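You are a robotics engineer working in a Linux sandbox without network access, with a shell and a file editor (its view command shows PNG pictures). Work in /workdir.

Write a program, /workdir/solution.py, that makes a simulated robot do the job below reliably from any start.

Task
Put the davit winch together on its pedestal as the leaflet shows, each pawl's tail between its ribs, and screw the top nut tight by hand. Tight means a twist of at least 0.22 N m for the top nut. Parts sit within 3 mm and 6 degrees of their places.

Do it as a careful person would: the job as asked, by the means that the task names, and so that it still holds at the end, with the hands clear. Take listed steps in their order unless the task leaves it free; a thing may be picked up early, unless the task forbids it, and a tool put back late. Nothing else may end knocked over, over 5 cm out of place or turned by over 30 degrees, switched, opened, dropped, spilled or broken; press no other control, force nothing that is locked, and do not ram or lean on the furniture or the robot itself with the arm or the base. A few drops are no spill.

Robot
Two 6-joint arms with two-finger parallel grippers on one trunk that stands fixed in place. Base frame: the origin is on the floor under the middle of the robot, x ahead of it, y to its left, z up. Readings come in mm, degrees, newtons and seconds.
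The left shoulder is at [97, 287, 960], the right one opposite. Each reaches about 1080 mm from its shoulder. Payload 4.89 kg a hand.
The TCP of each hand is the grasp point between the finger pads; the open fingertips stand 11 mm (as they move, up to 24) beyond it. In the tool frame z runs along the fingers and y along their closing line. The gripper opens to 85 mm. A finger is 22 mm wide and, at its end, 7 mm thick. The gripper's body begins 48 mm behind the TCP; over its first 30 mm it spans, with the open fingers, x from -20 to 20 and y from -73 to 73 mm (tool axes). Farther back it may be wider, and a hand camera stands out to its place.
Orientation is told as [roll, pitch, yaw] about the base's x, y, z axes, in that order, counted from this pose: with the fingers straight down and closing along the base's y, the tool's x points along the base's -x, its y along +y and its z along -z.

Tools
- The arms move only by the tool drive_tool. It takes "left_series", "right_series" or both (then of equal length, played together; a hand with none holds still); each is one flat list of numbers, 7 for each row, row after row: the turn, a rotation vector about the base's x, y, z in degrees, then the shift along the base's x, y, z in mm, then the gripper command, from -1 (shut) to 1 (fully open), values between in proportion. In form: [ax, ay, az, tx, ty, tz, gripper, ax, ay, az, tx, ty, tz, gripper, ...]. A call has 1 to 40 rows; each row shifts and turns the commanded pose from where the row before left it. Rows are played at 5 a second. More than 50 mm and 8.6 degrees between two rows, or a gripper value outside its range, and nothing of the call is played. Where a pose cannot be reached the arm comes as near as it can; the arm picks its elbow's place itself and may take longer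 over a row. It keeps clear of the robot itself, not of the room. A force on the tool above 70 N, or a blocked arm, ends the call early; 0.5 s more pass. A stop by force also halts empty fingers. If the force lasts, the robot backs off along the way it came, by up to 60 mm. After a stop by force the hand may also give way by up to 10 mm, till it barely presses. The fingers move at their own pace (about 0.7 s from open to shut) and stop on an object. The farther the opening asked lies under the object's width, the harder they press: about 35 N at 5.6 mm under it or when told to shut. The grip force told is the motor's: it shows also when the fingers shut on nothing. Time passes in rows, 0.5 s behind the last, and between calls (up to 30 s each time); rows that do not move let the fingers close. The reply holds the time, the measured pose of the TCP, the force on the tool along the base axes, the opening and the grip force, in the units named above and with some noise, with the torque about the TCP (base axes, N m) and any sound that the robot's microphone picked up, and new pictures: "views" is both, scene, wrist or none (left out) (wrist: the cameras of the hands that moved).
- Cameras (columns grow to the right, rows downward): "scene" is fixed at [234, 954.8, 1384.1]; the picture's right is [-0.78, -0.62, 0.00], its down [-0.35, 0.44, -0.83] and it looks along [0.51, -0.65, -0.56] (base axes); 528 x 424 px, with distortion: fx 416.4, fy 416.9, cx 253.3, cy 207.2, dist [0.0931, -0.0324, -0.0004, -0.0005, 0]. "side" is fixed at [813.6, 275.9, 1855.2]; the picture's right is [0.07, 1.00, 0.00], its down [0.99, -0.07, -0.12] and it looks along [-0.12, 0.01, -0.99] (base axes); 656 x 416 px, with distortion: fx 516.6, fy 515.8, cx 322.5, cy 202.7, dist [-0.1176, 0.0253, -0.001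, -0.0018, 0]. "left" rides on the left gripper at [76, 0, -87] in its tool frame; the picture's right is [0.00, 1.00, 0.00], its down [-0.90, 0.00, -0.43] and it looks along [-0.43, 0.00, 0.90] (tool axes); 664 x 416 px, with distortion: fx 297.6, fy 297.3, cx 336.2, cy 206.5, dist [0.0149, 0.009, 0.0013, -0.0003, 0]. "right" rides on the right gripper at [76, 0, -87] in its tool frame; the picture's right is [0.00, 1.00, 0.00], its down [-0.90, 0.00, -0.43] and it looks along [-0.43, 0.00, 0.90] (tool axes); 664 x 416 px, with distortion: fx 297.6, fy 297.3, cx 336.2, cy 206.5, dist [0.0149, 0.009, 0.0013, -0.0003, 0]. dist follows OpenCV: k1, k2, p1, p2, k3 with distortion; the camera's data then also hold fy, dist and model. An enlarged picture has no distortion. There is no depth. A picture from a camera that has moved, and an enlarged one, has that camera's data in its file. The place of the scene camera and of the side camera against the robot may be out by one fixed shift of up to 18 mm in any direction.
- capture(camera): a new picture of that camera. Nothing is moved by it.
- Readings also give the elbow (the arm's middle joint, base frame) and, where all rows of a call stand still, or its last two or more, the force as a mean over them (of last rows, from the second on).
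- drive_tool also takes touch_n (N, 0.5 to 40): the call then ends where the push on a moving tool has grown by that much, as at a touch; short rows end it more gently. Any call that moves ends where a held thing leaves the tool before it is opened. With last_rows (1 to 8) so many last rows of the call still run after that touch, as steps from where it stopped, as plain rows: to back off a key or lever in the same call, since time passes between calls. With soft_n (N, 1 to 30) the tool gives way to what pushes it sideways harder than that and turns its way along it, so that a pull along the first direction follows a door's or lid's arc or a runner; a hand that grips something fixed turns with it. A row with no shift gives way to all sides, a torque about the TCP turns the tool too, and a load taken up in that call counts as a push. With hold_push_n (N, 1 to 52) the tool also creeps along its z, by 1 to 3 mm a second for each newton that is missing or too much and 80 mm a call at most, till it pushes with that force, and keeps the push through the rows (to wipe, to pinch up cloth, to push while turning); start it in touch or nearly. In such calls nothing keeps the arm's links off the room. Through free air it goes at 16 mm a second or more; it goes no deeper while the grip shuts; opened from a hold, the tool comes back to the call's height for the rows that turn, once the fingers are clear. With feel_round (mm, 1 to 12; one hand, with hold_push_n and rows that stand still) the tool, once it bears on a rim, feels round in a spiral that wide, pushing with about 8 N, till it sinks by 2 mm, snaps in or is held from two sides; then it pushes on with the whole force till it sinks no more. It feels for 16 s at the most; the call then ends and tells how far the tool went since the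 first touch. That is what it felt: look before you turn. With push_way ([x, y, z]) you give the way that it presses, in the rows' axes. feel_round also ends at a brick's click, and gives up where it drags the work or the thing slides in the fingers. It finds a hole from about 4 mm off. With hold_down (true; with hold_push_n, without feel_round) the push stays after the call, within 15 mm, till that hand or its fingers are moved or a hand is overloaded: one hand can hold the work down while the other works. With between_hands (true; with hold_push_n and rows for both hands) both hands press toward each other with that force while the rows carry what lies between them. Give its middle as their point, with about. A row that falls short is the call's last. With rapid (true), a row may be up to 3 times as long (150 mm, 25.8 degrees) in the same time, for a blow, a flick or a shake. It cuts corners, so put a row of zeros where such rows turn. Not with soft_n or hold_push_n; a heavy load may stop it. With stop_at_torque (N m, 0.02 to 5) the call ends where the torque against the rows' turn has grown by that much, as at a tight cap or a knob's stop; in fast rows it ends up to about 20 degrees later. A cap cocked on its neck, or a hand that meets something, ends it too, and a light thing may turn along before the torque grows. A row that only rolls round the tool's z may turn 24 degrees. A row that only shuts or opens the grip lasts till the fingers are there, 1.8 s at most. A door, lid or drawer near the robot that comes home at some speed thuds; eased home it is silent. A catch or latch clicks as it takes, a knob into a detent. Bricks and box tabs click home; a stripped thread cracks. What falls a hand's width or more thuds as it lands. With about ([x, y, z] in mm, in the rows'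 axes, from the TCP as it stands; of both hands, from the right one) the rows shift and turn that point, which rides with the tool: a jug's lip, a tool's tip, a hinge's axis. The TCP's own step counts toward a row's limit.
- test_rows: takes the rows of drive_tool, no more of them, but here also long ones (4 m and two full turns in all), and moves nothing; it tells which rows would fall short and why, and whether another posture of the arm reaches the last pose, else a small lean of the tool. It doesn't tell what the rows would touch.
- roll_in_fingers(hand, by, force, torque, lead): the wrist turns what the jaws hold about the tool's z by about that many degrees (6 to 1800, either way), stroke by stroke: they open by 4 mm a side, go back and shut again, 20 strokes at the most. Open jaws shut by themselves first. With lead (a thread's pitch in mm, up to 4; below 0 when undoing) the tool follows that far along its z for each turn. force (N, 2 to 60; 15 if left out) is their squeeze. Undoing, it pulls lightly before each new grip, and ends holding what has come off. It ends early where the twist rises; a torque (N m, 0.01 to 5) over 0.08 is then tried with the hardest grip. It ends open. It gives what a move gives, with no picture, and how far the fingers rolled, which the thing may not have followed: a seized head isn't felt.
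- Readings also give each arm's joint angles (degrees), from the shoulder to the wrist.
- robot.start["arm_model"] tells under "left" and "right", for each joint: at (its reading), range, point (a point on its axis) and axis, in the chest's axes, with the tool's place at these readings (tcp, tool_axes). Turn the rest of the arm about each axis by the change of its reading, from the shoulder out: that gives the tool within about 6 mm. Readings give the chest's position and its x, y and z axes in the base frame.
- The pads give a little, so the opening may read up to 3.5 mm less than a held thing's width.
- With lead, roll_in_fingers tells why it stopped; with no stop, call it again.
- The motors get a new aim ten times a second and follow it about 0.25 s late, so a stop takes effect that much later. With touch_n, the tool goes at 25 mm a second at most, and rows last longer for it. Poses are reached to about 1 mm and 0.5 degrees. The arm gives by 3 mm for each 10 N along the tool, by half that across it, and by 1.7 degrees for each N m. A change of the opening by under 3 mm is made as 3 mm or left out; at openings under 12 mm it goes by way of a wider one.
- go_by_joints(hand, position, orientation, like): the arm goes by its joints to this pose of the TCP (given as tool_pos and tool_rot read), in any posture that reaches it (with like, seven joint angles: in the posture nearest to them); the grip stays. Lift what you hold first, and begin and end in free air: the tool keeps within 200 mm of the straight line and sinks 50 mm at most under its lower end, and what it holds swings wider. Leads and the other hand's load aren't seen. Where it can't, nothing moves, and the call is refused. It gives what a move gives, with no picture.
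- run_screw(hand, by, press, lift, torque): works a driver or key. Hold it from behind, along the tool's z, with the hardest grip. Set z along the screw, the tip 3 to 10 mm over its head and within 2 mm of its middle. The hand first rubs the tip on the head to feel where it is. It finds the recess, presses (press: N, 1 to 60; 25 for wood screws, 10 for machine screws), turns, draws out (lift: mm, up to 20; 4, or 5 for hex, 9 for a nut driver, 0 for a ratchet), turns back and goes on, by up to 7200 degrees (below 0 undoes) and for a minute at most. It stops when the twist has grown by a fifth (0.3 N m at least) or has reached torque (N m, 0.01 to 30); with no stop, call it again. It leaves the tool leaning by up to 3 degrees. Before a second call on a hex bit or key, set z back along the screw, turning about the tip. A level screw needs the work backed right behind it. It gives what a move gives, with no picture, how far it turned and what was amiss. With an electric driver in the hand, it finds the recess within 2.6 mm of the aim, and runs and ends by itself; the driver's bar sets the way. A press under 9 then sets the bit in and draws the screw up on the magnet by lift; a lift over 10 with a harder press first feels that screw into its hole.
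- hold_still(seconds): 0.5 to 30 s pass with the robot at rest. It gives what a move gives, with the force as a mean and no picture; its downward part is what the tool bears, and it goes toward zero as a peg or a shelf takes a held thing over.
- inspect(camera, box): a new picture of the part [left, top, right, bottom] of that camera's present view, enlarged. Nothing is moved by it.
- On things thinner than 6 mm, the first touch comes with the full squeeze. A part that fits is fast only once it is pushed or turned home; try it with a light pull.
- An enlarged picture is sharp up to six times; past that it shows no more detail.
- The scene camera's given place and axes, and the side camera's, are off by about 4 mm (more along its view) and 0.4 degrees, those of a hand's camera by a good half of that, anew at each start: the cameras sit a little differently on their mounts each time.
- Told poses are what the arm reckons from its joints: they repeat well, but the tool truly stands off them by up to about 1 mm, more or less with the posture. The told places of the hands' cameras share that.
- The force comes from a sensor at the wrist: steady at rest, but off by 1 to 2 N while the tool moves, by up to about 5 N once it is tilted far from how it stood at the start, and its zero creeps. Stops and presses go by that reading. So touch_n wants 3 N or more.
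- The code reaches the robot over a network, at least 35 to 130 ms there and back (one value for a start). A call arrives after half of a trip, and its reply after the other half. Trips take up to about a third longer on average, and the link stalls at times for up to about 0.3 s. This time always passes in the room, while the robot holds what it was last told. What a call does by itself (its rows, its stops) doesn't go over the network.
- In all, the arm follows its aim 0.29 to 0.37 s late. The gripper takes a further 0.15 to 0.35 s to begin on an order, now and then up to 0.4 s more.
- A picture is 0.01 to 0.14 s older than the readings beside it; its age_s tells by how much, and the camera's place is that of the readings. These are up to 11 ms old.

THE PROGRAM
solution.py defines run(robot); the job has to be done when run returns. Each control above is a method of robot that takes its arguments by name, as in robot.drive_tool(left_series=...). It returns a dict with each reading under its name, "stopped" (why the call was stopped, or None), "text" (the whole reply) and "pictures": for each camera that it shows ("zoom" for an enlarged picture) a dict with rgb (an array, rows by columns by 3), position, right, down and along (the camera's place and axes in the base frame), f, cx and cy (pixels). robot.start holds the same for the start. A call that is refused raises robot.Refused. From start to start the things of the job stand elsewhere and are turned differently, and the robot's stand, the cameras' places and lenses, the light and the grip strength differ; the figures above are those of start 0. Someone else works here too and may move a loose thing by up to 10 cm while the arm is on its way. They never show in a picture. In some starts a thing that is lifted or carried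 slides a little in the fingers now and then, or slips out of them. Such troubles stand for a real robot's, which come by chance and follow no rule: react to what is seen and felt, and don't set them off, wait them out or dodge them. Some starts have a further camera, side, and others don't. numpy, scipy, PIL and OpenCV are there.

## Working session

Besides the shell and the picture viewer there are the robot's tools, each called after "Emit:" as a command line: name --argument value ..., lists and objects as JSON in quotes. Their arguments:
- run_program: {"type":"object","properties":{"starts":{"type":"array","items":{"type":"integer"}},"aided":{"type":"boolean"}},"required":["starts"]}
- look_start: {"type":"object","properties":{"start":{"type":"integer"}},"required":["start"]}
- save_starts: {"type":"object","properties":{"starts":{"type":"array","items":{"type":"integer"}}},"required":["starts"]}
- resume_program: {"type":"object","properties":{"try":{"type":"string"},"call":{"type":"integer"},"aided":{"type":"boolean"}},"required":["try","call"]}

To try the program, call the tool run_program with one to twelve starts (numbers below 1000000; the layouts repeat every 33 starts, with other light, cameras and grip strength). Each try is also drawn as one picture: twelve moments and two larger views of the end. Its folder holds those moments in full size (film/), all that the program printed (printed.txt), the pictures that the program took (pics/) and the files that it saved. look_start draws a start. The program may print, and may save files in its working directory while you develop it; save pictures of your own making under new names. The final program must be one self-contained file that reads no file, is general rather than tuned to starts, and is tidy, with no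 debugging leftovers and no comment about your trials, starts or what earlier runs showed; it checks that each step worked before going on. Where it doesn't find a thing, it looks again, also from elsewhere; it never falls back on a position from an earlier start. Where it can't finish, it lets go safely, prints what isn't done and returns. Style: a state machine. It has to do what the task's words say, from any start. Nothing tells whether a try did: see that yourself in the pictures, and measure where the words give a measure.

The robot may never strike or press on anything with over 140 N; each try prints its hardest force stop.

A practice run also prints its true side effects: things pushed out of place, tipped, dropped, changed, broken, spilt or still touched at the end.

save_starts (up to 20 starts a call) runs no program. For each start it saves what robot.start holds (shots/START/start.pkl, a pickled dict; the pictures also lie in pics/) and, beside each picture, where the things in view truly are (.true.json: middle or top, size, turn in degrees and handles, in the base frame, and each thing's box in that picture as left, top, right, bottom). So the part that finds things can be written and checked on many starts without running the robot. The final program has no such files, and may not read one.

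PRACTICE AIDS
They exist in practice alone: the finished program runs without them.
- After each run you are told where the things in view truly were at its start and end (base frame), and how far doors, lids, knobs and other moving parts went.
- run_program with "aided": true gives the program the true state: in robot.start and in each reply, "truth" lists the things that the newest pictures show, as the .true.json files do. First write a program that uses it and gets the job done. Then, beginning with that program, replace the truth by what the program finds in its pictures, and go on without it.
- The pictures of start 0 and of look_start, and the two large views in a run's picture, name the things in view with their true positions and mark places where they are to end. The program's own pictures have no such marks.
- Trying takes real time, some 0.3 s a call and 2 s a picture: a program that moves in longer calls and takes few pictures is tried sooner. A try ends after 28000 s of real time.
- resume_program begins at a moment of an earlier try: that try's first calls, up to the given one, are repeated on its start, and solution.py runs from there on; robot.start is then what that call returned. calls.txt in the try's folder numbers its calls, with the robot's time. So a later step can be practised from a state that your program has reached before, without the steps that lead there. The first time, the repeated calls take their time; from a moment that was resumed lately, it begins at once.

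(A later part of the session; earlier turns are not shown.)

```bash
cd /workdir; cat src/a_geometry.py src/b_parts.py
```

```text
"""Put the davit winch together on its pedestal and screw the top nut tight.

The parts are found by matching their edges in the hand cameras' pictures. For each one a
hand, a grip and a lean are planned against a height map of the bench. The held part and the
pedestal are then measured in one picture, the part is lowered by touch, and a last picture
checks its seat. Lengths are in mm, angles in degrees, forces in newtons.
"""

import itertools
import math
from collections import Counter
from contextlib import suppress
from dataclasses import dataclass, field
from enum import Enum, auto
from functools import cached_property, lru_cache, reduce

import cv2
import numpy as np
from numpy.lib.stride_tricks import sliding_window_view
from scipy.optimize import least_squares
from scipy.spatial.transform import Rotation

# ------------------------------------------------------------------------------ geometry

UP = np.array([0.0, 0.0, 1.0])
FINGERS_DOWN = np.diag([-1.0, 1.0, -1.0])


def turn(vector):
    """The rotation matrix (or matrices) of a rotation vector in degrees."""
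    return Rotation.from_rotvec(np.asarray(vector, float), degrees=True).as_matrix()


def turn_vector(matrix):
    return Rotation.from_matrix(matrix).as_rotvec(degrees=True)


def about_z(angle):
    return turn(np.multiply.outer(angle, UP))


def about_y(angle):
    return turn(np.multiply.outer(angle, [0.0, 1.0, 0.0]))


def unit(v):
    v = np.asarray(v, float)
    return v / (np.linalg.norm(v, axis=-1, keepdims=True) + 1e-12)


def wrap(angle):
    return (angle + 180.0) % 360.0 - 180.0


def angle_between(directions, other):
    return np.degrees(np.arccos(np.clip(directions @ other, -1, 1)))


def shortest_turn(a, b):
    """The rotation vector that takes direction a to direction b."""
    axis = np.cross(a, b)
    return unit(axis) * math.degrees(math.atan2(np.linalg.norm(axis), np.dot(a, b)))


class Pose:
    """A rigid placement: the turn R, then the shift t."""

    def __init__(self, t=(0.0, 0.0, 0.0), R=None):
        self.t = np.array(t, float)
        self.R = np.eye(3) if R is None else np.array(R, float)

    def __matmul__(self, other):
        if isinstance(other, Pose):
            return Pose(self.R @ other.t + self.t, self.R @ other.R)
        return np.asarray(other, float) @ self.R.T + self.t

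    def inverse(self):
        return Pose(-self.R.T @ self.t, self.R.T)

    def shifted(self, by):
        return Pose(self.t + by, self.R)

    def raised(self, by):
        return self.shifted(UP * by)

    def turned(self, vector, about=None):
        """Turned about the outer frame's axes, round a point (its own origin if none)."""
        R, about = turn(vector), self.t if about is None else about
        return Pose(R @ (self.t - about) + about, R @ self.R)

    def nudged(self, step):
        return self.turned(step[3:]).shifted(step[:3])

    def minus(self, other):
        """The nudge that takes the other pose to this one."""
        return np.r_[self.t - other.t, turn_vector(self.R @ other.R.T)]

    def levelled(self):
        return self.turned(shortest_turn(self.R[:, 2], UP))

    @property
    def yaw(self):
        R = self.levelled().R
        return math.degrees(math.atan2(R[1, 0], R[0, 0]))

    @property
    def tilt(self):
        return float(np.linalg.norm(shortest_turn(self.R[:, 2], UP)))


def placed(x, y, z, yaw=0.0):
    return Pose((x, y, z), about_z(yaw))


def spread(shift, angle, axes=None):
    """A pose covariance from standard deviations along and about the given axes."""
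    axes = np.kron(np.eye(2), np.eye(3) if axes is None else axes)
    sigma = np.r_[np.broadcast_to(shift, 3), np.broadcast_to(angle, 3)]
    return axes @ np.diag(sigma ** 2.0) @ axes.T


class Shape:
    """A body as a camera sees it: sharp edges, round flanks, and solids that hide things.

    Each row of edge data holds a point, its tangent and the share of that edge that is
    really there: the circle through a gear's tips is an edge only along the teeth.
    """

    def __init__(self, spacing=1.5):
        self.spacing = spacing
        self.sharp = np.zeros((0, 7))
        self.flanks, self.tubes, self.boxes = [], [], []

    def _add(self, points, tangents, share=1.0):
        self.sharp = np.vstack([self.sharp, np.c_[points, tangents, np.full(len(points), share)]])
        return self

    def circle(self, radius, z, at=(0, 0), arc=(0, 360), share=1.0):
        span = math.radians(arc[1] - arc[0])
        n = max(int(span * radius / self.spacing), int(span * 3))
        a = math.radians(arc[0]) + span * (np.arange(n) + 0.5) / n
        c, s = np.cos(a), np.sin(a)
        return self._add(np.c_[at[0] + radius * c, at[1] + radius * s, np.full(n, z)],
                         np.c_[-s, c, np.zeros(n)], share)

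    def line(self, *corners):
        for a, b in zip(np.array(corners, float), np.array(corners[1:], float)):
            n = max(1, round(np.linalg.norm(b - a) / self.spacing))
            self._add(a + np.outer((np.arange(n) + 0.5) / n, b - a), np.tile(unit(b - a), (n, 1)))
        return self

    def rectangle(self, x0, x1, y0, y1, z):
        return self.line((x0, y0, z), (x1, y0, z), (x1, y1, z), (x0, y1, z), (x0, y0, z))

    def flank(self, radius, z0, z1, at=(0, 0)):
        self.flanks.append((*at, radius, z0, z1, self.spacing))
        return self

    def tube(self, inner, outer, z0, z1, at=(0, 0)):
        self.tubes.append((*at, inner, outer, z0, z1))
        return self

    def box(self, low, high):
        self.boxes.append((np.minimum(low, high), np.maximum(low, high)))
        return self

    def corners(self):
        """For each solid, points whose hull it fills."""
        return ([np.vstack([hoop(outer, z, 36) + (x, y, 0) for z in ends]) for x, y, _, outer, *ends in self.tubes]
                + [np.array(list(itertools.product(*zip(low, high))), float) for low, high in self.boxes])

    def edges(self, eye):
        """The data of all edges, with the flanks' outlines as seen from the eye."""
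        rows = [self.sharp]
        for x, y, radius, z0, z1, spacing in self.flanks:
            away = math.hypot(eye[0] - x, eye[1] - y)
            n = int((z1 - z0) * away / math.hypot(away, eye[2] - z1) / spacing) if away > radius else 0
            for side in (1, -1) if n else ():
                a = math.atan2(eye[1] - y, eye[0] - x) + side * math.acos(radius / away)
                row = np.tile([x + radius * math.cos(a), y + radius * math.sin(a), 0, *UP, 1], (n, 1))
                row[:, 2] = z0 + (z1 - z0) * (np.arange(n) + 0.5) / n
                rows.append(row)
        return np.vstack(rows)

    def hides(self, points, eye, grow):
        """Which points the solids, grown by a margin, hide from the eye."""
        hidden = np.zeros(len(points), bool)
        (px, py, pz), ray = points.T, (eye - points).T
        ray[np.abs(ray) < 1e-9] = 1e-9
        if self.tubes:
            x, y, inner, outer, z0, z1 = np.array(self.tubes).T[..., None]
            lo, hi = np.clip(np.sort([(z0 - grow - pz) / ray[2], (z1 + grow - pz) / ray[2]], axis=0), 0, 1)
            nearest = np.clip(((x - px) * ray[0] + (y - py) * ray[1]) / (ray[0] ** 2 + ray[1] ** 2), lo, hi)
            r = [np.hypot(px - x + s * ray[0], py - y + s * ray[1]) for s in (nearest, lo, hi)]
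            walled = (np.maximum(r[1], r[2]) > inner - grow) | (inner == 0)
            hidden |= ((hi > lo) & (r[0] < outer + grow) & walled).any(0)
        if self.boxes:
            enter, leave = 0.0, 1.0
            for (low, high), start, step in zip(np.array(self.boxes).T[..., None], points.T, ray):
                a, b = (low - grow - start) / step, (high + grow - start) / step
                enter, leave = np.maximum(enter, np.minimum(a, b)), np.minimum(leave, np.maximum(a, b))
            hidden |= (enter < leave).any(0)
        return hidden


def in_sight(points, eye, bodies, grow=-0.3):
    """Which points the eye sees past some placed shapes."""
    clear = np.ones(len(points), bool)
    for shape, pose in bodies:
        back = pose.inverse()
        clear &= ~shape.hides(back @ points, back @ eye, grow)
    return clear


def hoop(radius, z=0.0, count=24):
    return about_z(np.arange(count) * 360 / count)[:, :, 0] * radius + z * UP


# ------------------------------------------------------------- the winch, as the leaflet has it

FLANGE, COLUMN_TOP, DRUM_SEAT = 22.0, 138.0, 24.0
GEAR_PINS = ((0.0, 34.1), (0.0, -34.1))
PAWL_PINS = ((-38.1, -8.0), (38.1, 8.0))
BOARD, RAIL = 9.0, 16.0


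@dataclass(frozen=True, eq=False)
class Kind:
    """A sort of part. Its origin is on its axis, at the underside of what the fingers hold.

    One that isn't round is pinched only at the given yaws, and end to end if it has a length.
    """
    name: str
    shape: Shape
    radius: float
    bore: float
    height: float
    colour: str
    rests_at: float = BOARD
    grip_yaws: tuple = ()
    length: float = 0.0
    turns: tuple = (0,)

    def phases(self, pose):
        """A pose at the small turns about the axis that have to be tried when looking for it."""
        return [pose @ placed(0, 0, 0, angle) for angle in self.turns]

    @property
    def width(self):
        return self.length or 2 * self.radius

    @property
    def middle(self):
        return np.array([self.width / 2 - self.radius, 0.0, 0.0])

    @cached_property
    def centre(self):
        return (self.hull.min(0) + self.hull.max(0)) / 2

    @cached_property
    def size(self):
        return float(np.linalg.norm(self.hull - self.centre, axis=1).max())

    @property
    def reversible(self):
        """Whether it is the same upside down."""
        return self.hull[:, 2].min() == 0

    @property
    def rolls(self):
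        """The turns about its x axis at which it can come to rest after a fall."""
        return (0, 90) if self.height > 10 else (0,) if self.reversible else (0, 180)

    @property
    def round(self):
        return not self.grip_yaws

    @property
    def body(self):
        return [(self.shape, Pose())]

    @cached_property
    def hull(self):
        return np.vstack(self.shape.corners())

    @cached_property
    def extent(self):
        return float(np.hypot(*self.hull.T[:2]).max())

    @property
    def footprint(self):
        return self.extent if self.round else self.radius

    @property
    def most_tilt(self):
        """How far it may be tipped by lying across a rail or a board's edge."""
        return min(40.0, math.degrees(math.atan2(RAIL, self.extent)))


def bored(bore, outer, height, chamfer=0.8, spacing=1.5):
    shape = Shape(spacing).tube(bore, outer, 0, height).circle(bore + chamfer, height).circle(bore, chamfer)
    return shape.circle(bore, height - chamfer) if chamfer else shape


def ring(name, outer, bore, height, colour, rests_at=BOARD):
    shape = bored(bore, outer, height, spacing=outer / 12).circle(outer, height).circle(outer, 0)
    return Kind(name, shape.flank(outer, 0, height), outer, bore, height, colour, rests_at)


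def toothed(name, tip, root, bore, height, chamfer, colour, rests_at=BOARD):
    shape = bored(bore, tip, height, chamfer, spacing=tip / 14)
    shape.circle(tip, height, share=0.3).circle(root, height, share=0.35).circle(tip, 0, share=0.3)
    return Kind(name, shape.flank(tip - 0.15, 0, height), tip, bore, height, colour, rests_at)


def gear():
    shape = bored(7.45, 15.4, 13, chamfer=0, spacing=0.7)
    tooth = ((13.2, -6.9), (15.4, -3.3), (15.4, 3.3), (13.2, 6.9), (13.2, 15.6))
    for start in np.arange(16) * 22.5:
        corners = np.array([about_z(start + angle)[:, 0] * radius for radius, angle in tooth])
        shape.line(*corners + 13 * UP).line(*corners[1:3])
    return Kind("gear", shape, 15.4, 7.45, 13, "brass", turns=tuple(np.arange(-3, 3) * 3.75))


def pawl():
    shape = bored(3.45, 6.8, 13, spacing=0.7).flank(6.8, 0, 13).box((6, -1.9, 0), (20.9, 1.9, 13))
    for z in (0, 13):
        shape.circle(6.8, z, arc=(22, 338)).line((6.3, 2.5, z), (20.9, 1.7, z), (20.9, -1.7, z), (6.3, -2.5, z))
    for y in (1.7, -1.7):
        shape.line((20.9, y, 0), (20.9, y, 13))
    return Kind("pawl", shape, 6.8, 3.45, 13, "steel", grip_yaws=(90, 270), length=27.7)


def feeder_arm():
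    shape = Shape(2.0).tube(14.95, 28, 0, 6).box((27, -8.8, 0), (51, 8.8, 6)).box((10, -3.9, 0), (16, 3.9, 6))
    shape.box((45.5, -8.8, -16.5), (51, 8.8, 0)).flank(28, 0, 6)
    shape.circle(15.75, 6, arc=(16, 344)).circle(14.95, 5.2, arc=(16, 344)).circle(14.95, 0.8, arc=(16, 344))
    shape.circle(28, 6, arc=(19, 341)).circle(28, 0, arc=(19, 341))
    shape.line((26.6, 8.8, 6), (51, 8.8, 6), (51, -8.8, 6), (26.6, -8.8, 6))
    shape.line((14.5, 3.9, 6), (10, 3.9, 6), (10, -3.9, 6), (14.5, -3.9, 6))
    shape.line((51, 8.8, 6), (51, 8.8, -16.5), (51, -8.8, -16.5), (51, -8.8, 6))
    yaws = tuple(end + yaw for end in (0, 180) for yaw in range(-36, 37, 12))
    return Kind("feeder arm", shape, 28, 14.95, 6, "steel", rests_at=29, grip_yaws=yaws, turns=(0, -6, 6, -12, 12, -18, 18))


def shaft():
    shape = Shape(1.0).tube(0, 12.5, 0, 13).tube(0, 11.5, 0, 14).tube(0, 7.45, -50, 0)
    shape.circle(11.5, 14).circle(12.5, 13).circle(12.5, 0).flank(12.5, 0, 13).flank(7.45, -20, 0)
    return Kind("shaft", shape, 12.5, 0, 14, "steel", rests_at=59)


def drum():
    shape = Shape(3.0).tube(20.45, 25, -49, 20).tube(20.45, 29, -49, 0).tube(51, 56, -72, -49)
    shape.tube(20.45, 50, -49, -44.5).tube(20.45, 41, -44.5, -40.5)
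    shape.circle(24, 21).circle(25, 20).circle(20.45, 21).circle(29, 0)
    shape.circle(56, -72, share=0.5).circle(56, -49).circle(54, -46).circle(20.45, -48).circle(29, -35)
    shape.flank(25, 0, 20).flank(29, -35, 0).flank(56, -72, -49)
    return Kind("drum", shape, 25, 20.45, 21, "steel", rests_at=BOARD + 72)


def pedestal():
    shape = Shape(4.0).box((-85, -80, 0), (85, 80, 12.8)).rectangle(-85, 85, -80, 80, 12.8)
    shape.rectangle(-82.55, -69.4, -45.4, 45.4, 12.8).tube(0, 56, 12.8, 20.4).circle(56, 20.4)
    shape.tube(0, 16.4, 20, 41.7).flank(14.5, 44, 120).tube(7.95, 14.5, 41.7, 136.8).tube(9, 13, 136, COLUMN_TOP)
    shape.spacing = 1.5
    shape.circle(16.4, 41.7).circle(14.5, 120, arc=(150, 210))
    for radius, z in ((14.5, 136.8), (13, COLUMN_TOP), (9, COLUMN_TOP), (7.95, COLUMN_TOP - 1)):
        shape.circle(radius, z, arc=(-140, 140))
    for side in (1, -1):
        shape.line((-11.9, side * 8.3, 120), (-11.9, side * 8.3, 136))
    for pins, radius, top in ((GEAR_PINS, 4, 40.7), (PAWL_PINS, 3, 37.7)):
        for at in pins:
            shape.tube(0, radius, 20, top - 1, at).tube(0, radius - 1, 20, top, at)
            shape.circle(radius - 1, top, at).circle(radius, top - 1, at).flank(radius, 23, top - 2, at)
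    for side, rib in itertools.product((1, -1), (32.8, 43.4)):
        x, y = side * (rib + np.array([-1.2, 1.2])), -side * np.array([2.1, 14.1])
        shape.box((x[0], y[0], 20), (x[1], y[1], 24.8)).rectangle(*x, *y, 24.8)
    return shape


def bench():
    """The two boards with their rails and stands, about the middle of the mat."""
    shape = Shape(5.0)
    for y in (-250, 250):
        shape.box((-140, y - 130, 0), (140, y + 130, BOARD)).rectangle(-140, 140, y - 130, y + 130, BOARD)
    for x, y, gap, half in ((-74.5, 328, 33.5, 42), (-89.5, 222, 25.5, 31), (85.5, 175, 33.5, 42),
                            (103.5, -155, 19.3, 24), (103.5, -235, 19.3, 24)):
        for rail in (x - gap, x + gap):
            shape.box((rail - 2.2, y - half, 0), (rail + 2.2, y + half, RAIL))
    return shape.tube(0, 24, 0, 29, (95.5, -335)).tube(0, 11.5, 0, 37, (-29.5, -350))


def leaflet():
    """A generous wedge round the leaflet, which leans back behind the mat."""
    shape = Shape()
    for step in range(14):
        shape.box((155 + 8 * step, -235, 0), (400, 235, 20 * step + 20))
    return shape


BUSH = ring("bush", 7, 4.45, 16, "white")
SPACER = ring("spacer", 19, 14.95, 16, "white")
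BEARING = ring("bearing", 20, 14.95, 20, "dark")
WASHER = ring("washer", 24, 14.95, 4, "red", RAIL)
STRIPPER = ring("stripper ring", 31, 25.5, 5, "brass", RAIL)
UPPER_JAW = ring("upper jaw", 42, 25.5, 7, "blue", RAIL)
LOWER_JAW = toothed("lower jaw", 42, 40.5, 25.5, 8, 0, "dark", RAIL)
NUT = toothed("top nut", 26.1, 24.6, 15, 16, 0, "dark")
GEAR, PAWL, FEEDER, SHAFT, DRUM = gear(), pawl(), feeder_arm(), shaft(), drum()
PEDESTAL, BENCH, LEAFLET = pedestal(), bench(), leaflet()


@dataclass(frozen=True, eq=False)
class Step:
    """A part's seat on the pedestal, and how far above it the part first meets what guides it.

    The guide is the pedestal itself, or else the seated part of the given kind.
    """
    kind: Kind
    seat: Pose
    travel: float
    guide: Kind = None
    thread: float = 0.0

    @property
    def play(self):
        """How well the part has to be centred: a gear has no chamfer to lead it in."""
        return 0.3 if self.kind is GEAR else 0.5

    @property
    def clear(self):
        """How high over its seat the part is free to move sideways."""
        return {DRUM: COLUMN_TOP - DRUM_SEAT, NUT: self.travel + SHAFT.height}.get(self.kind, self.travel)

    @property
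    def push(self):
        """The force that may be used where it binds; a thin ring would swing in the fingers."""
        return 30 if self.kind.height > 10 else 10

    @property
    def lift(self):
        """How high over its seat the part is brought in."""
        return max(self.clear + 20, COLUMN_TOP + 27 - self.seat.t[2])

    @property
    def mouth(self):
        """Points round the top of the guide, in the seat's frame."""
        radius = {SHAFT: 9.0, DRUM: 14.0, NUT: 11.5}.get(self.kind, self.kind.bore - 0.5)
        return hoop(radius, self.clear + self.kind.hull[:, 2].min() * self.kind.round)


def stacked(kind, z, meets, guide=None, yaw=0.0):
    return Step(kind, placed(0, 0, z, yaw), meets - z, guide)


# The nut drags the feeder arm along in its slot, so the arm is set that much the other way.
DRAG = 5.0
FEEDER_SEAT, NUT_SEAT = placed(0, 0, 121, 180), placed(0, 0, 126.6)
PITCH, TIGHT = 1.5, 0.22

STEPS = [
    *(Step(BUSH, placed(*at, FLANGE), 18.7) for at in GEAR_PINS),
    *(Step(GEAR, placed(*at, FLANGE), 16.0) for at in GEAR_PINS),
    *(Step(PAWL, placed(*at, FLANGE, yaw), 15.7) for at, yaw in zip(PAWL_PINS, (90, -90))),
    stacked(WASHER, 42, COLUMN_TOP),
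    stacked(BEARING, 46, COLUMN_TOP),
    stacked(SPACER, 66, COLUMN_TOP),
    stacked(BEARING, 82, COLUMN_TOP),
    stacked(DRUM, DRUM_SEAT + 72, 152),
    stacked(LOWER_JAW, 96, 117, DRUM),
    stacked(STRIPPER, 104, 117, DRUM),
    stacked(UPPER_JAW, 109, 117, DRUM),
    stacked(WASHER, 117, COLUMN_TOP),
    stacked(FEEDER, 121, COLUMN_TOP, yaw=180 + DRAG),
    stacked(SHAFT, COLUMN_TOP, COLUMN_TOP + 50),
    Step(NUT, NUT_SEAT, 11.4, thread=5.2),
]
```

```bash
cd /workdir; cat src/d_robot.py src/f_plan.py
```

```text
# --------------------------------------------------------------------- hands and their arms

FULL_OPENING = 85.2
PAD_HALF_WIDTH = 11.0


def fingertip(opening):
    """How far the fingertips stand beyond the TCP; they swing on 57.5 mm links."""
    return math.sqrt(57.5 ** 2 - (opening / 2 - 5.5) ** 2) - 33.0


@lru_cache(maxsize=None)
def finger_shape(opening):
    """The fingers, their linkage and the palm as boxes in the tool frame."""
    shape, half, tip = Shape(), opening / 2, fingertip(opening)
    elbow = np.array([58 + opening / 15, -64 - opening / 3.6])
    for side in (1, -1):
        def box(x, y0, y1, z0, z1):
            shape.box((-x, side * y0, z0), (x, side * y1, z1))
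        box(PAD_HALF_WIDTH, half, half + 7.5, tip - 38, tip)
        box(10, half + 7, half + 14, tip - 44, tip - 6)
        box(15, half + 1, half + 31, tip - 54, tip - 38)
        box(14, 30, elbow[0] + 6, -95, elbow[1] + 12)
        for x, a, b in ((19.5, (13, -77), (half + 7.5, tip - 44)), (14, elbow, (half + 25, tip - 48))):
            for y, z in np.linspace(a, b, 6)[:-1]:
                box(x, y - 6.5, y + 6.5, z - 6.5, z + 6.5)
    return shape.box((-15, -25, -100), (15, 25, -49)).box((-15, -41, -100), (15, 41, -62))


def cladding(boxes, gap):
    """Points all over the faces of some boxes."""
    points = []
    for low, high in boxes:
        grid = np.stack(np.meshgrid(*(np.linspace(a, b, int((b - a) / gap) + 2)
                                      for a, b in zip(low, high))), -1).reshape(-1, 3)
        points.append(grid[((grid == low) | (grid == high)).any(1)])
    return np.vstack(points).astype(np.float32)


@lru_cache(maxsize=None)
def hand_points(opening):
    """Points on the pads, and points on the rest of the hand with its camera, in the tool frame."""
    boxes = finger_shape(opening).boxes + (
        Shape().box((-38, -38, -200), (38, 38, -100)).box((-56, -16, -122), (-30, 16, -82))
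        .box((63, -13, -116), (97, 13, -81)).box((38, -6, -128), (70, 6, -100))).boxes
    front = fingertip(opening) - 10
    return (cladding([box for box in boxes if box[1][2] > front], 5.5),
            cladding([box for box in boxes if box[1][2] <= front], 14.0))


def hand_turn(yaw, lean):
    """The tool's axes for a lean about its closing line; a positive one puts the camera on top."""
    return about_z(yaw) @ about_y(lean) @ FINGERS_DOWN


def turn_between(a, b):
    """The angle between orientations, for any number of them at once."""
    return np.degrees(np.arccos(np.clip(((a * b).sum((-1, -2)) - 1) / 2, -1, 1)))


class Trouble(Exception):
    """A step that didn't work; the state machine decides what follows."""


class Arm:
    """One arm with its hand and camera: what it can reach, its moves and its pictures."""

    def __init__(self, robot, name):
        self.robot, self.name, self.reply = robot, name, robot.start
        self.opening, self.calibrated = FULL_OPENING, False
        picture = robot.start["pictures"][name]
        self.lens = View(picture)
        self.mount = self.tool.inverse() @ self.lens.pose
        self.side = 1 if name == "left" else -1
        model = robot.start["arm_model"][name]
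        chest = Pose(robot.start["chest position"], np.array(robot.start["chest axes"]).T)
        base, shoulder, _, elbow, wrist, knuckle, _ = chest @ np.array(model["point"])
        tcp, across = chest @ model["tcp"], chest.R @ model["axis"][1]
        roll_axis = chest.R @ model["axis"][5]

        def in_plane(v):
            return float(np.linalg.norm(v - (v @ across) * across))
        self.base = np.r_[base[:2], shoulder[2]]
        self.links = in_plane(elbow - shoulder), in_plane(wrist - elbow)
        self.sideways = float((tcp - base) @ across)
        self.wrist_offset = abs((tcp - knuckle) @ roll_axis)
        self.tool_length = abs((tcp - knuckle) @ self.tool.R[:, 2])

    def reading(self, key):
        return self.reply[f"{self.name}_{key}"]

    @property
    def tool(self):
        R = Rotation.from_euler("xyz", self.reading("tool_rot"), degrees=True).as_matrix()
        return Pose(self.reading("tool_pos"), R @ FINGERS_DOWN)

    @property
    def width(self):
        return self.reading("gripper_width")

    @property
    def roll(self):
        """The wrist's roll; it grows as the hand, seen from above, turns clockwise."""
        return float(self.posture(self.tool.t, self.tool.R)[1])

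    def posture(self, t, R):
        """For tool poses: the arm's spare reach, the wrist's roll, and points along its links."""
        forward = R[..., 2]
        centre = t - self.tool_length * forward
        flat = centre - self.base
        radius = np.hypot(flat[..., 0], flat[..., 1])
        swing = np.arctan2(flat[..., 1], flat[..., 0]) - np.arcsin(np.clip(self.sideways / radius, -1, 1))
        across = np.stack([-np.sin(swing), np.cos(swing), 0 * swing], -1)
        outward = unit(np.cross(forward, across))
        knuckle = centre - self.wrist_offset * outward
        wrist = knuckle - self.sideways * across
        stretch = np.linalg.norm(wrist - self.base, axis=-1)
        spare = np.minimum(sum(self.links) - stretch, stretch - 230)
        spare = np.where(np.abs((forward * across).sum(-1)) > 0.85, -100.0, spare)
        roll = np.degrees(np.arctan2((R[..., 1] * outward).sum(-1), -(R[..., 0] * outward).sum(-1)))
        forearm = wrist + 0.15 * (self.base - wrist)
        return spare, roll, np.stack([centre, knuckle, (knuckle + wrist) / 2, wrist, forearm], -2)

    def reaches(self, t, R, spare_reach=8.0, spare_roll=10.0):
        spare, roll, _ = self.posture(t, R)
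        return (spare > spare_reach) & (np.abs(roll) < 175 - spare_roll)

    def effort(self, start, t, R):
        """The turn that it takes to get from one pose to others, within the wrist's range."""
        roll = self.posture(t, R)[1] - self.posture(start.t, start.R)[1]
        return np.hypot(roll, angle_between(R[..., 2], start.R[:, 2]))

    def swing(self, a, b):
        """Poses along a straight move, turning the way round that the wrist's range allows."""
        def split(pose):
            lean = shortest_turn(-UP, pose.R[:, 2])
            upright = turn(-lean) @ pose.R @ FINGERS_DOWN
            yaw = math.degrees(math.atan2(upright[1, 0], upright[0, 0]))
            towards = math.degrees(math.atan2(*(pose.t - self.base)[1::-1]))
            expected = towards - float(self.posture(pose.t, pose.R)[1])
            return np.r_[pose.t, lean, expected + wrap(yaw - expected)]
        a, b = split(a), split(b)
        change = b - a
        rows = max(np.linalg.norm(change[:3]) / 35, (np.linalg.norm(change[3:6]) + abs(change[6])) / 8)
        return [Pose(s[:3], turn(s[3:6]) @ about_z(s[6]) @ FINGERS_DOWN)
                for s in np.linspace(a, b, int(rows) + 2)]

    def drive(self, poses, **options):
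        """Play the poses as rows; the reason for an early end, or None."""
        return self.play([after.minus(before) for before, after in zip([self.tool, *poses], poses)], **options)

    def play(self, steps, **options):
        rows = [[*step[3:], *step[:3], self.opening / FULL_OPENING * 2 - 1] for step in steps]
        for first in range(0, len(rows), 40):
            series = [round(float(value), 4) for row in rows[first:first + 40] for value in row]
            self.reply = self.robot.drive_tool(**{f"{self.name}_series": series}, **options)
            if self.reply["stopped"]:
                return self.reply["stopped"]
        return None

    def rows(self, legs):
        """Poses row by row along straight legs, each a goal and a speed."""
        poses = [self.tool]
        for goal, speed in legs:
            start, change = poses[-1], goal.minus(poses[-1])
            rows = int(max(np.linalg.norm(change[:3]) * 5 / speed, np.linalg.norm(change[3:]) / 8.4)) + 1
            poses += [start.nudged(change * (k + 1) / rows) for k in range(rows)]
        return poses[1:]

    def move(self, *goals, speed=225):
        """Go through the goals in straight lines and come to rest at the last."""
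        stopped = self.drive(self.rows((goal, speed) for goal in goals) + [goals[-1]])
        if stopped:
            raise Trouble(f"the {self.name} arm was stopped: {stopped}")

    def settle(self, goal, within, point=(0, 0, 0)):
        """Bring a point of the tool to where a goal near by has it.

        The arm ends each move a random fraction of a millimetre off and ignores smaller steps,
        so it hops up and down again until the readings are close enough.
        """
        for attempt in range(16):
            miss, aim = goal @ point - self.tool @ point, goal
            if turn_between(goal.R, self.tool.R) < 0.5:
                if math.hypot(*miss[:2]) < within + 0.015 * attempt and abs(miss[2]) < 1:
                    return
                aim = self.tool.shifted(miss * (0.6 if attempt else 1))
            self.move(*([aim.raised(4)] if miss[2] > -3 else []), aim, speed=80)

    def creep(self, *legs, touch=5.0):
        """Go along some legs until the tool touches something; True if it did."""
        return bool(self.drive(self.rows(legs), touch_n=touch))

    def upright(self, point, roll):
        """The tool pose at a point with the fingers straight down and the wrist at a roll."""
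        return Pose(point, about_z(self.posture(point, FINGERS_DOWN)[1] - roll) @ FINGERS_DOWN)

    def screw(self, roll, speed, **options):
        """Turn the upright hand to a roll of the wrist, along the thread; True if it was stopped early."""
        rows = int(abs(roll - self.roll) * 5 / speed) + 1
        angle = (self.roll - roll) / rows
        return bool(self.play([(0, 0, PITCH * angle / 360, 0, 0, angle)] * rows + [np.zeros(6)], **options))

    def set_opening(self, opening):
        if opening != self.opening:
            self.opening = opening
            self.drive([self.tool] * 3)

    def photograph(self, points, screens=()):
        """An enlarged picture that just takes in the given points."""
        camera = self.tool @ self.mount
        self.lens.pose = camera
        uv = self.lens.project(np.asarray(points, float))
        middle, size = (uv.min(0) + uv.max(0)) / 2, self.lens.size
        half = size / 2 * np.clip((np.ptp(uv, axis=0) / size).max(), 1 / 6, 1)
        middle = np.clip(middle, half, size - half)
        box = np.rint(np.r_[middle - half, middle + half]).astype(int).tolist()
        picture = self.robot.inspect(camera=self.name, box=box)["pictures"]["zoom"]
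        view = View(picture, camera, [(finger_shape(round(self.width)), self.tool), *screens])
        view.tool, view.hand = self.tool, self.name
        return view


# ------------------------------------------------------------------------------ planning

TRAVEL_ROOM = 22
YAWS = np.arange(0.0, 360.0, 15.0)


def stack(poses):
    return np.array([pose.t for pose in poses]), np.array([pose.R for pose in poses])


def route(arm, goal, relief, load=()):
    """Way-points that go up, across and down to the goal. A load is kept as low as the bench allows."""
    points = np.vstack([*hand_points(round(arm.width)), *load])
    t, R = stack(arm.swing(arm.tool, goal))
    rows = np.arange(len(t))
    if load:
        t[1:-1, 2] = t[:, 2].min()
    for _ in range(4):
        room = np.minimum(relief.room(t, R, points, TRAVEL_ROOM), relief.arm_room(arm, t, R))
        needed = t[:, 2] + np.maximum(TRAVEL_ROOM - room, 0)
        ramps = needed - (25 if load else 10) * np.abs(rows[:, None] - rows)
        t[:, 2] = ramps.max(1)
        for _ in range(60):
            too_far = arm.posture(t, R)[0] < 4
            t[too_far] += 4 * unit((arm.base - t[too_far]) * (1, 1, 0))
    return [Pose(*pair) for pair in zip(t, R)] + [goal]


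def viewpoint(arm, site, points, distance, dislike):
    """A tool pose from which the camera sees the points, or None.

    dislike gives a cost for lines of sight with their tool positions and orientations.
    """
    relief, middle = site.relief(), points.mean(0)
    yaw, lean, stretch = np.array(list(itertools.product(YAWS, range(-20, 60, 10), (1, 1.3, 1.7)))).T
    R = hand_turn(yaw, lean)
    sight = R @ about_y(-15) @ UP
    eye = middle - sight * (distance * stretch)[:, None]
    t = eye - R @ arm.mount.t
    hand = np.vstack(hand_points(round(arm.width)))
    usable = (arm.reaches(t, R, 20) & (relief.room(t, R, hand, TRAVEL_ROOM) > TRAVEL_ROOM)
              & (relief.arm_room(arm, t, R) > TRAVEL_ROOM))
    cost = dislike(sight, t, R) + 2 * (stretch - 1) + arm.effort(arm.tool, t, R) / 250
    best, least = None, np.inf
    for k in sorted(np.flatnonzero(usable), key=lambda k: cost[k]):
        if cost[k] >= least:
            break
        total = cost[k] + 5 * (1 - in_sight(points, eye[k], site.bodies()).mean())
        if total < least:
            best, least = Pose(t[k], R[k]), total
    return best


def slant(wanted, unlike=()):
    """A dislike of lines of sight that aren't so far from the vertical, or are near some others."""
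    def dislike(sight, t, R):
        repeats = sum(2 * np.exp(-(angle_between(sight, other) / 25) ** 2) for other in unlike)
        return ((angle_between(sight, -UP) - wanted) / 20) ** 2 + repeats
    return dislike


@dataclass
class Grip:
    """How an arm takes a part and seats it.

    source is the part's pose where it lies, hold the tool's pose in the part's frame, spin the
    part's turn on its seat, and drop how far above the seat the fingers have to let go.
    """
    arm: Arm
    step: Step
    source: Pose
    hold: Pose
    spin: float
    drop: float
    cost: float


def gap(kind, room):
    return min(kind.width + 2 * room, FULL_OPENING)


def way_in(kind, R):
    """From a hold to where the open fingers go up and down: a ring that fills the hand is left sideways."""
    return unit(R[..., 0] * (-1, -1, 0)) * (22.0 if gap(kind, 2) == FULL_OPENING else 0.0)


@lru_cache(maxsize=None)
def holds(kind):
    """Tool poses in a part's frame that pinch enough of its rim, with their costs, the best first."""
    tip, found = fingertip(kind.width), []
    rim = np.stack(np.meshgrid((-1.5, 0, 1.5), 0, np.arange(0.125, kind.height, 0.25), indexing="ij"), -1)[:, 0]
    for lean, inset, low in itertools.product(range(-70, 71, 10), (2.5, 5.5, 8.5, PAD_HALF_WIDTH),
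                                              (-6, -3, -1, 0.3, 1.2, 2.2, 3.5, 6, 9)):
        if low < 1 and kind.footprint > kind.radius + 1 or kind is NUT and (lean, inset) != (0, PAD_HALF_WIDTH):
            continue
        # The pads' lowest corners stand inset from the part's axis and low over its underside.
        R, side = hand_turn(0, lean), math.copysign(1, lean)
        hold = Pose(np.array([side * inset, 0, low]) - R @ (-side * PAD_HALF_WIDTH, 0, tip), R)
        touch = hold.inverse() @ rim
        on_pad = (np.abs(touch[..., 0]) < PAD_HALF_WIDTH) & (touch[..., 2] < tip) & (touch[..., 2] > tip - 36)
        bite = on_pad.sum(1).min() / 4
        if bite >= 2.5:
            x, _, z = touch[on_pad].mean(0)
            cost = (2.5 * (1 - min(bite / min(kind.height, 14), 1)) + 0.5 * ((36 - lean) / 36) ** 2
                    + 0.5 * (lean / 40) ** 2 + 0.3 * (x / PAD_HALF_WIDTH) ** 2 + 0.3 * math.exp((z - tip) / 4))
            found.append((cost, hold))
    return sorted(found, key=lambda entry: entry[0])


def tightness(relief, kind, where, t, R, opening):
    """For holds on a part at some pose: a cost for how closely the hand passes things, inf if it hits one."""
    (pads, rest), shut = hand_points(round(opening)), hand_points(round(kind.width))[0]
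    aside, t, R = way_in(kind, R) @ where.R.T, where @ t, where.R @ R
    cost = np.where((relief.room(t, R, shut, 1.5) > 0.7) & (R[:, 2, 2] < -0.3), 0.0, np.inf)
    for share in (0, 0.5, 1) if aside.any() else (0,):
        free = np.isfinite(cost)
        at, axes = t[free] + share * aside[free], R[free]
        clear = (relief.room(at, axes, pads, 1.5) > 0.7) & (relief.room(at, axes, rest, 4) > 4)
        close = (relief.room(at, axes, pads, 4) < 0.7) * 0.3 + (relief.room(at, axes, rest, 10) < 8) * 0.3
        cost[free] = np.where(clear, np.maximum(cost[free], close), np.inf)
    return cost + 6 * R[:, 2, 1] ** 2 + 0.2 * (1 + R[:, 2, 2]), t, R


def strain(arm, relief, t, R, lift):
    """A cost for how near the end of its reach an arm works at poses and straight above them, inf beyond it."""
    spare = np.minimum(arm.posture(t, R)[0], arm.posture(t + lift * UP, R)[0])
    possible = arm.reaches(t, R) & arm.reaches(t + lift * UP, R) & (relief.arm_room(arm, t, R) > 0)
    return np.where(possible, np.exp(-np.maximum(spare, 0) / 20), np.inf)


def seating(relief, seat, kind, t, R):
    """For holds on a part at its seat: their costs, the tool's poses, and the drop that they need."""
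    for drop in (0.0, 2.0, 4.0) if kind.round and kind is not NUT else (0.0,):
        cost, *poses = tightness(relief, kind, seat.raised(drop), t, R, gap(kind, 3))
        if np.isfinite(cost).any():
            break
    return cost + 0.15 * drop, poses, drop


def plan_grip(arms, site, part, step):
    """The best grip that suits both the place where a part lies and its seat, or None."""
    kind, relief, best = part.kind, site.relief(but=part), None
    yaws = np.array(kind.grip_yaws or YAWS, float)
    same_turn = np.zeros((len(yaws),) * 2) if kind.round else np.where(np.eye(len(yaws)), 0, np.inf)
    for (cost, hold), where in itertools.product(holds(kind), part.ways_up):
        if best and cost > best.cost - 0.2:
            break
        t, R = about_z(yaws) @ hold.t + kind.middle, about_z(yaws) @ hold.R
        at_part, *lying = tightness(relief, kind, where, t, R, gap(kind, 4.5))
        if np.isinf(at_part).all():
            continue
        at_seat, seated, drop = seating(relief, site.pedestal @ step.seat, kind, t, R)
        for arm in arms:
            take = at_part + strain(arm, relief, *lying, 60) + arm.effort(arm.tool, *lying) / 400
            give = at_seat + strain(arm, relief, *seated, step.lift)
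            roll = np.abs(arm.posture(*lying)[1][:, None] - arm.posture(*seated)[1])
            total = cost + take[:, None] + give + roll / 500 + same_turn
            i, j = np.unravel_index(total.argmin(), total.shape)
            if total[i, j] < (best.cost if best else np.inf):
                best = Grip(arm, step, where, Pose(t[i], R[i]), yaws[j] - yaws[i], drop, total[i, j])
    return best


def open_places(site, part):
    """A few poses on the boards with room all round for a part, those near the pedestal first."""
    relief, found = site.relief(but=part), []
    grid = site.bench @ np.array([(x, side * y, BOARD) for x in range(-100, 101, 10)
                                  for y in range(160, 341, 10) for side in (1, -1)], float)
    grid = grid[np.argsort(np.linalg.norm(grid - site.pedestal.t, axis=1))]
    for room in (40, 25, 12):
        for point in grid[relief.over(grid, round(part.kind.extent) + room) > -1]:
            if all(np.linalg.norm(point - other) > 90 for other in found):
                found.append(point)
    return [Pose(point - part.kind.hull[:, 2].min() * UP, site.bench.R) for point in found[:4]]


def plan_relay(arms, site, part, step):
    """A grip that sets a part down on a board so that another grip can seat it, or None."""
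    kind = part.kind
    for place, yaw in itertools.product(open_places(site, part), (0,) if kind.round else range(0, 360, 45)):
        rest = place @ placed(0, 0, 0, yaw)
        onward = plan_grip(arms, site, Part(kind, Fit(rest, None)), step)
        grip = onward and onward.cost < 3 and plan_grip(arms, site, part, Step(kind, site.pedestal.inverse() @ rest, 0))
        if grip:
            return grip
    return None


def standoff(site, step, grip):
    """A tool pose just over the seat, or beside it, from which the held part and its guide both show."""
    arm, kind, relief = grip.arm, step.kind, site.relief()
    seat, bodies = site.pedestal @ step.seat, site.screens()
    above = (seat @ placed(0, 0, 0, grip.spin)).raised(step.clear + 12)
    hand, load = np.vstack(hand_points(round(arm.width))), grip.hold.inverse() @ kind.hull
    best, least = above @ grip.hold, np.inf
    for aside in np.vstack([np.zeros(3), *(hoop(distance, 0, 12) for distance in (15, 28, 45, 80))]):
        part = above.shifted(aside)
        tool = part @ grip.hold
        way, R = tool.t - np.linspace(0, 0.8, 5)[:, None] * aside, np.tile(tool.R, (5, 1, 1))
        if not arm.reaches(way, R).all() or relief.room(way, R, np.vstack([hand, load]), 1.5).min() < 3:
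            continue
        eye, screens = (tool @ arm.mount).t, [*bodies, (kind.shape, part), (finger_shape(round(arm.width)), tool)]
        shown = [in_sight(points, eye, screens).mean()
                 for points in (seat @ step.mouth, part @ hoop(kind.radius, kind.height))]
        cost = np.linalg.norm(aside) / 100 - 2 * sum(shown) + (relief.room(way[:1], R[:1], load, 10)[0] < 3)
        if cost < least:
            best, least = tool, cost
    return best
```

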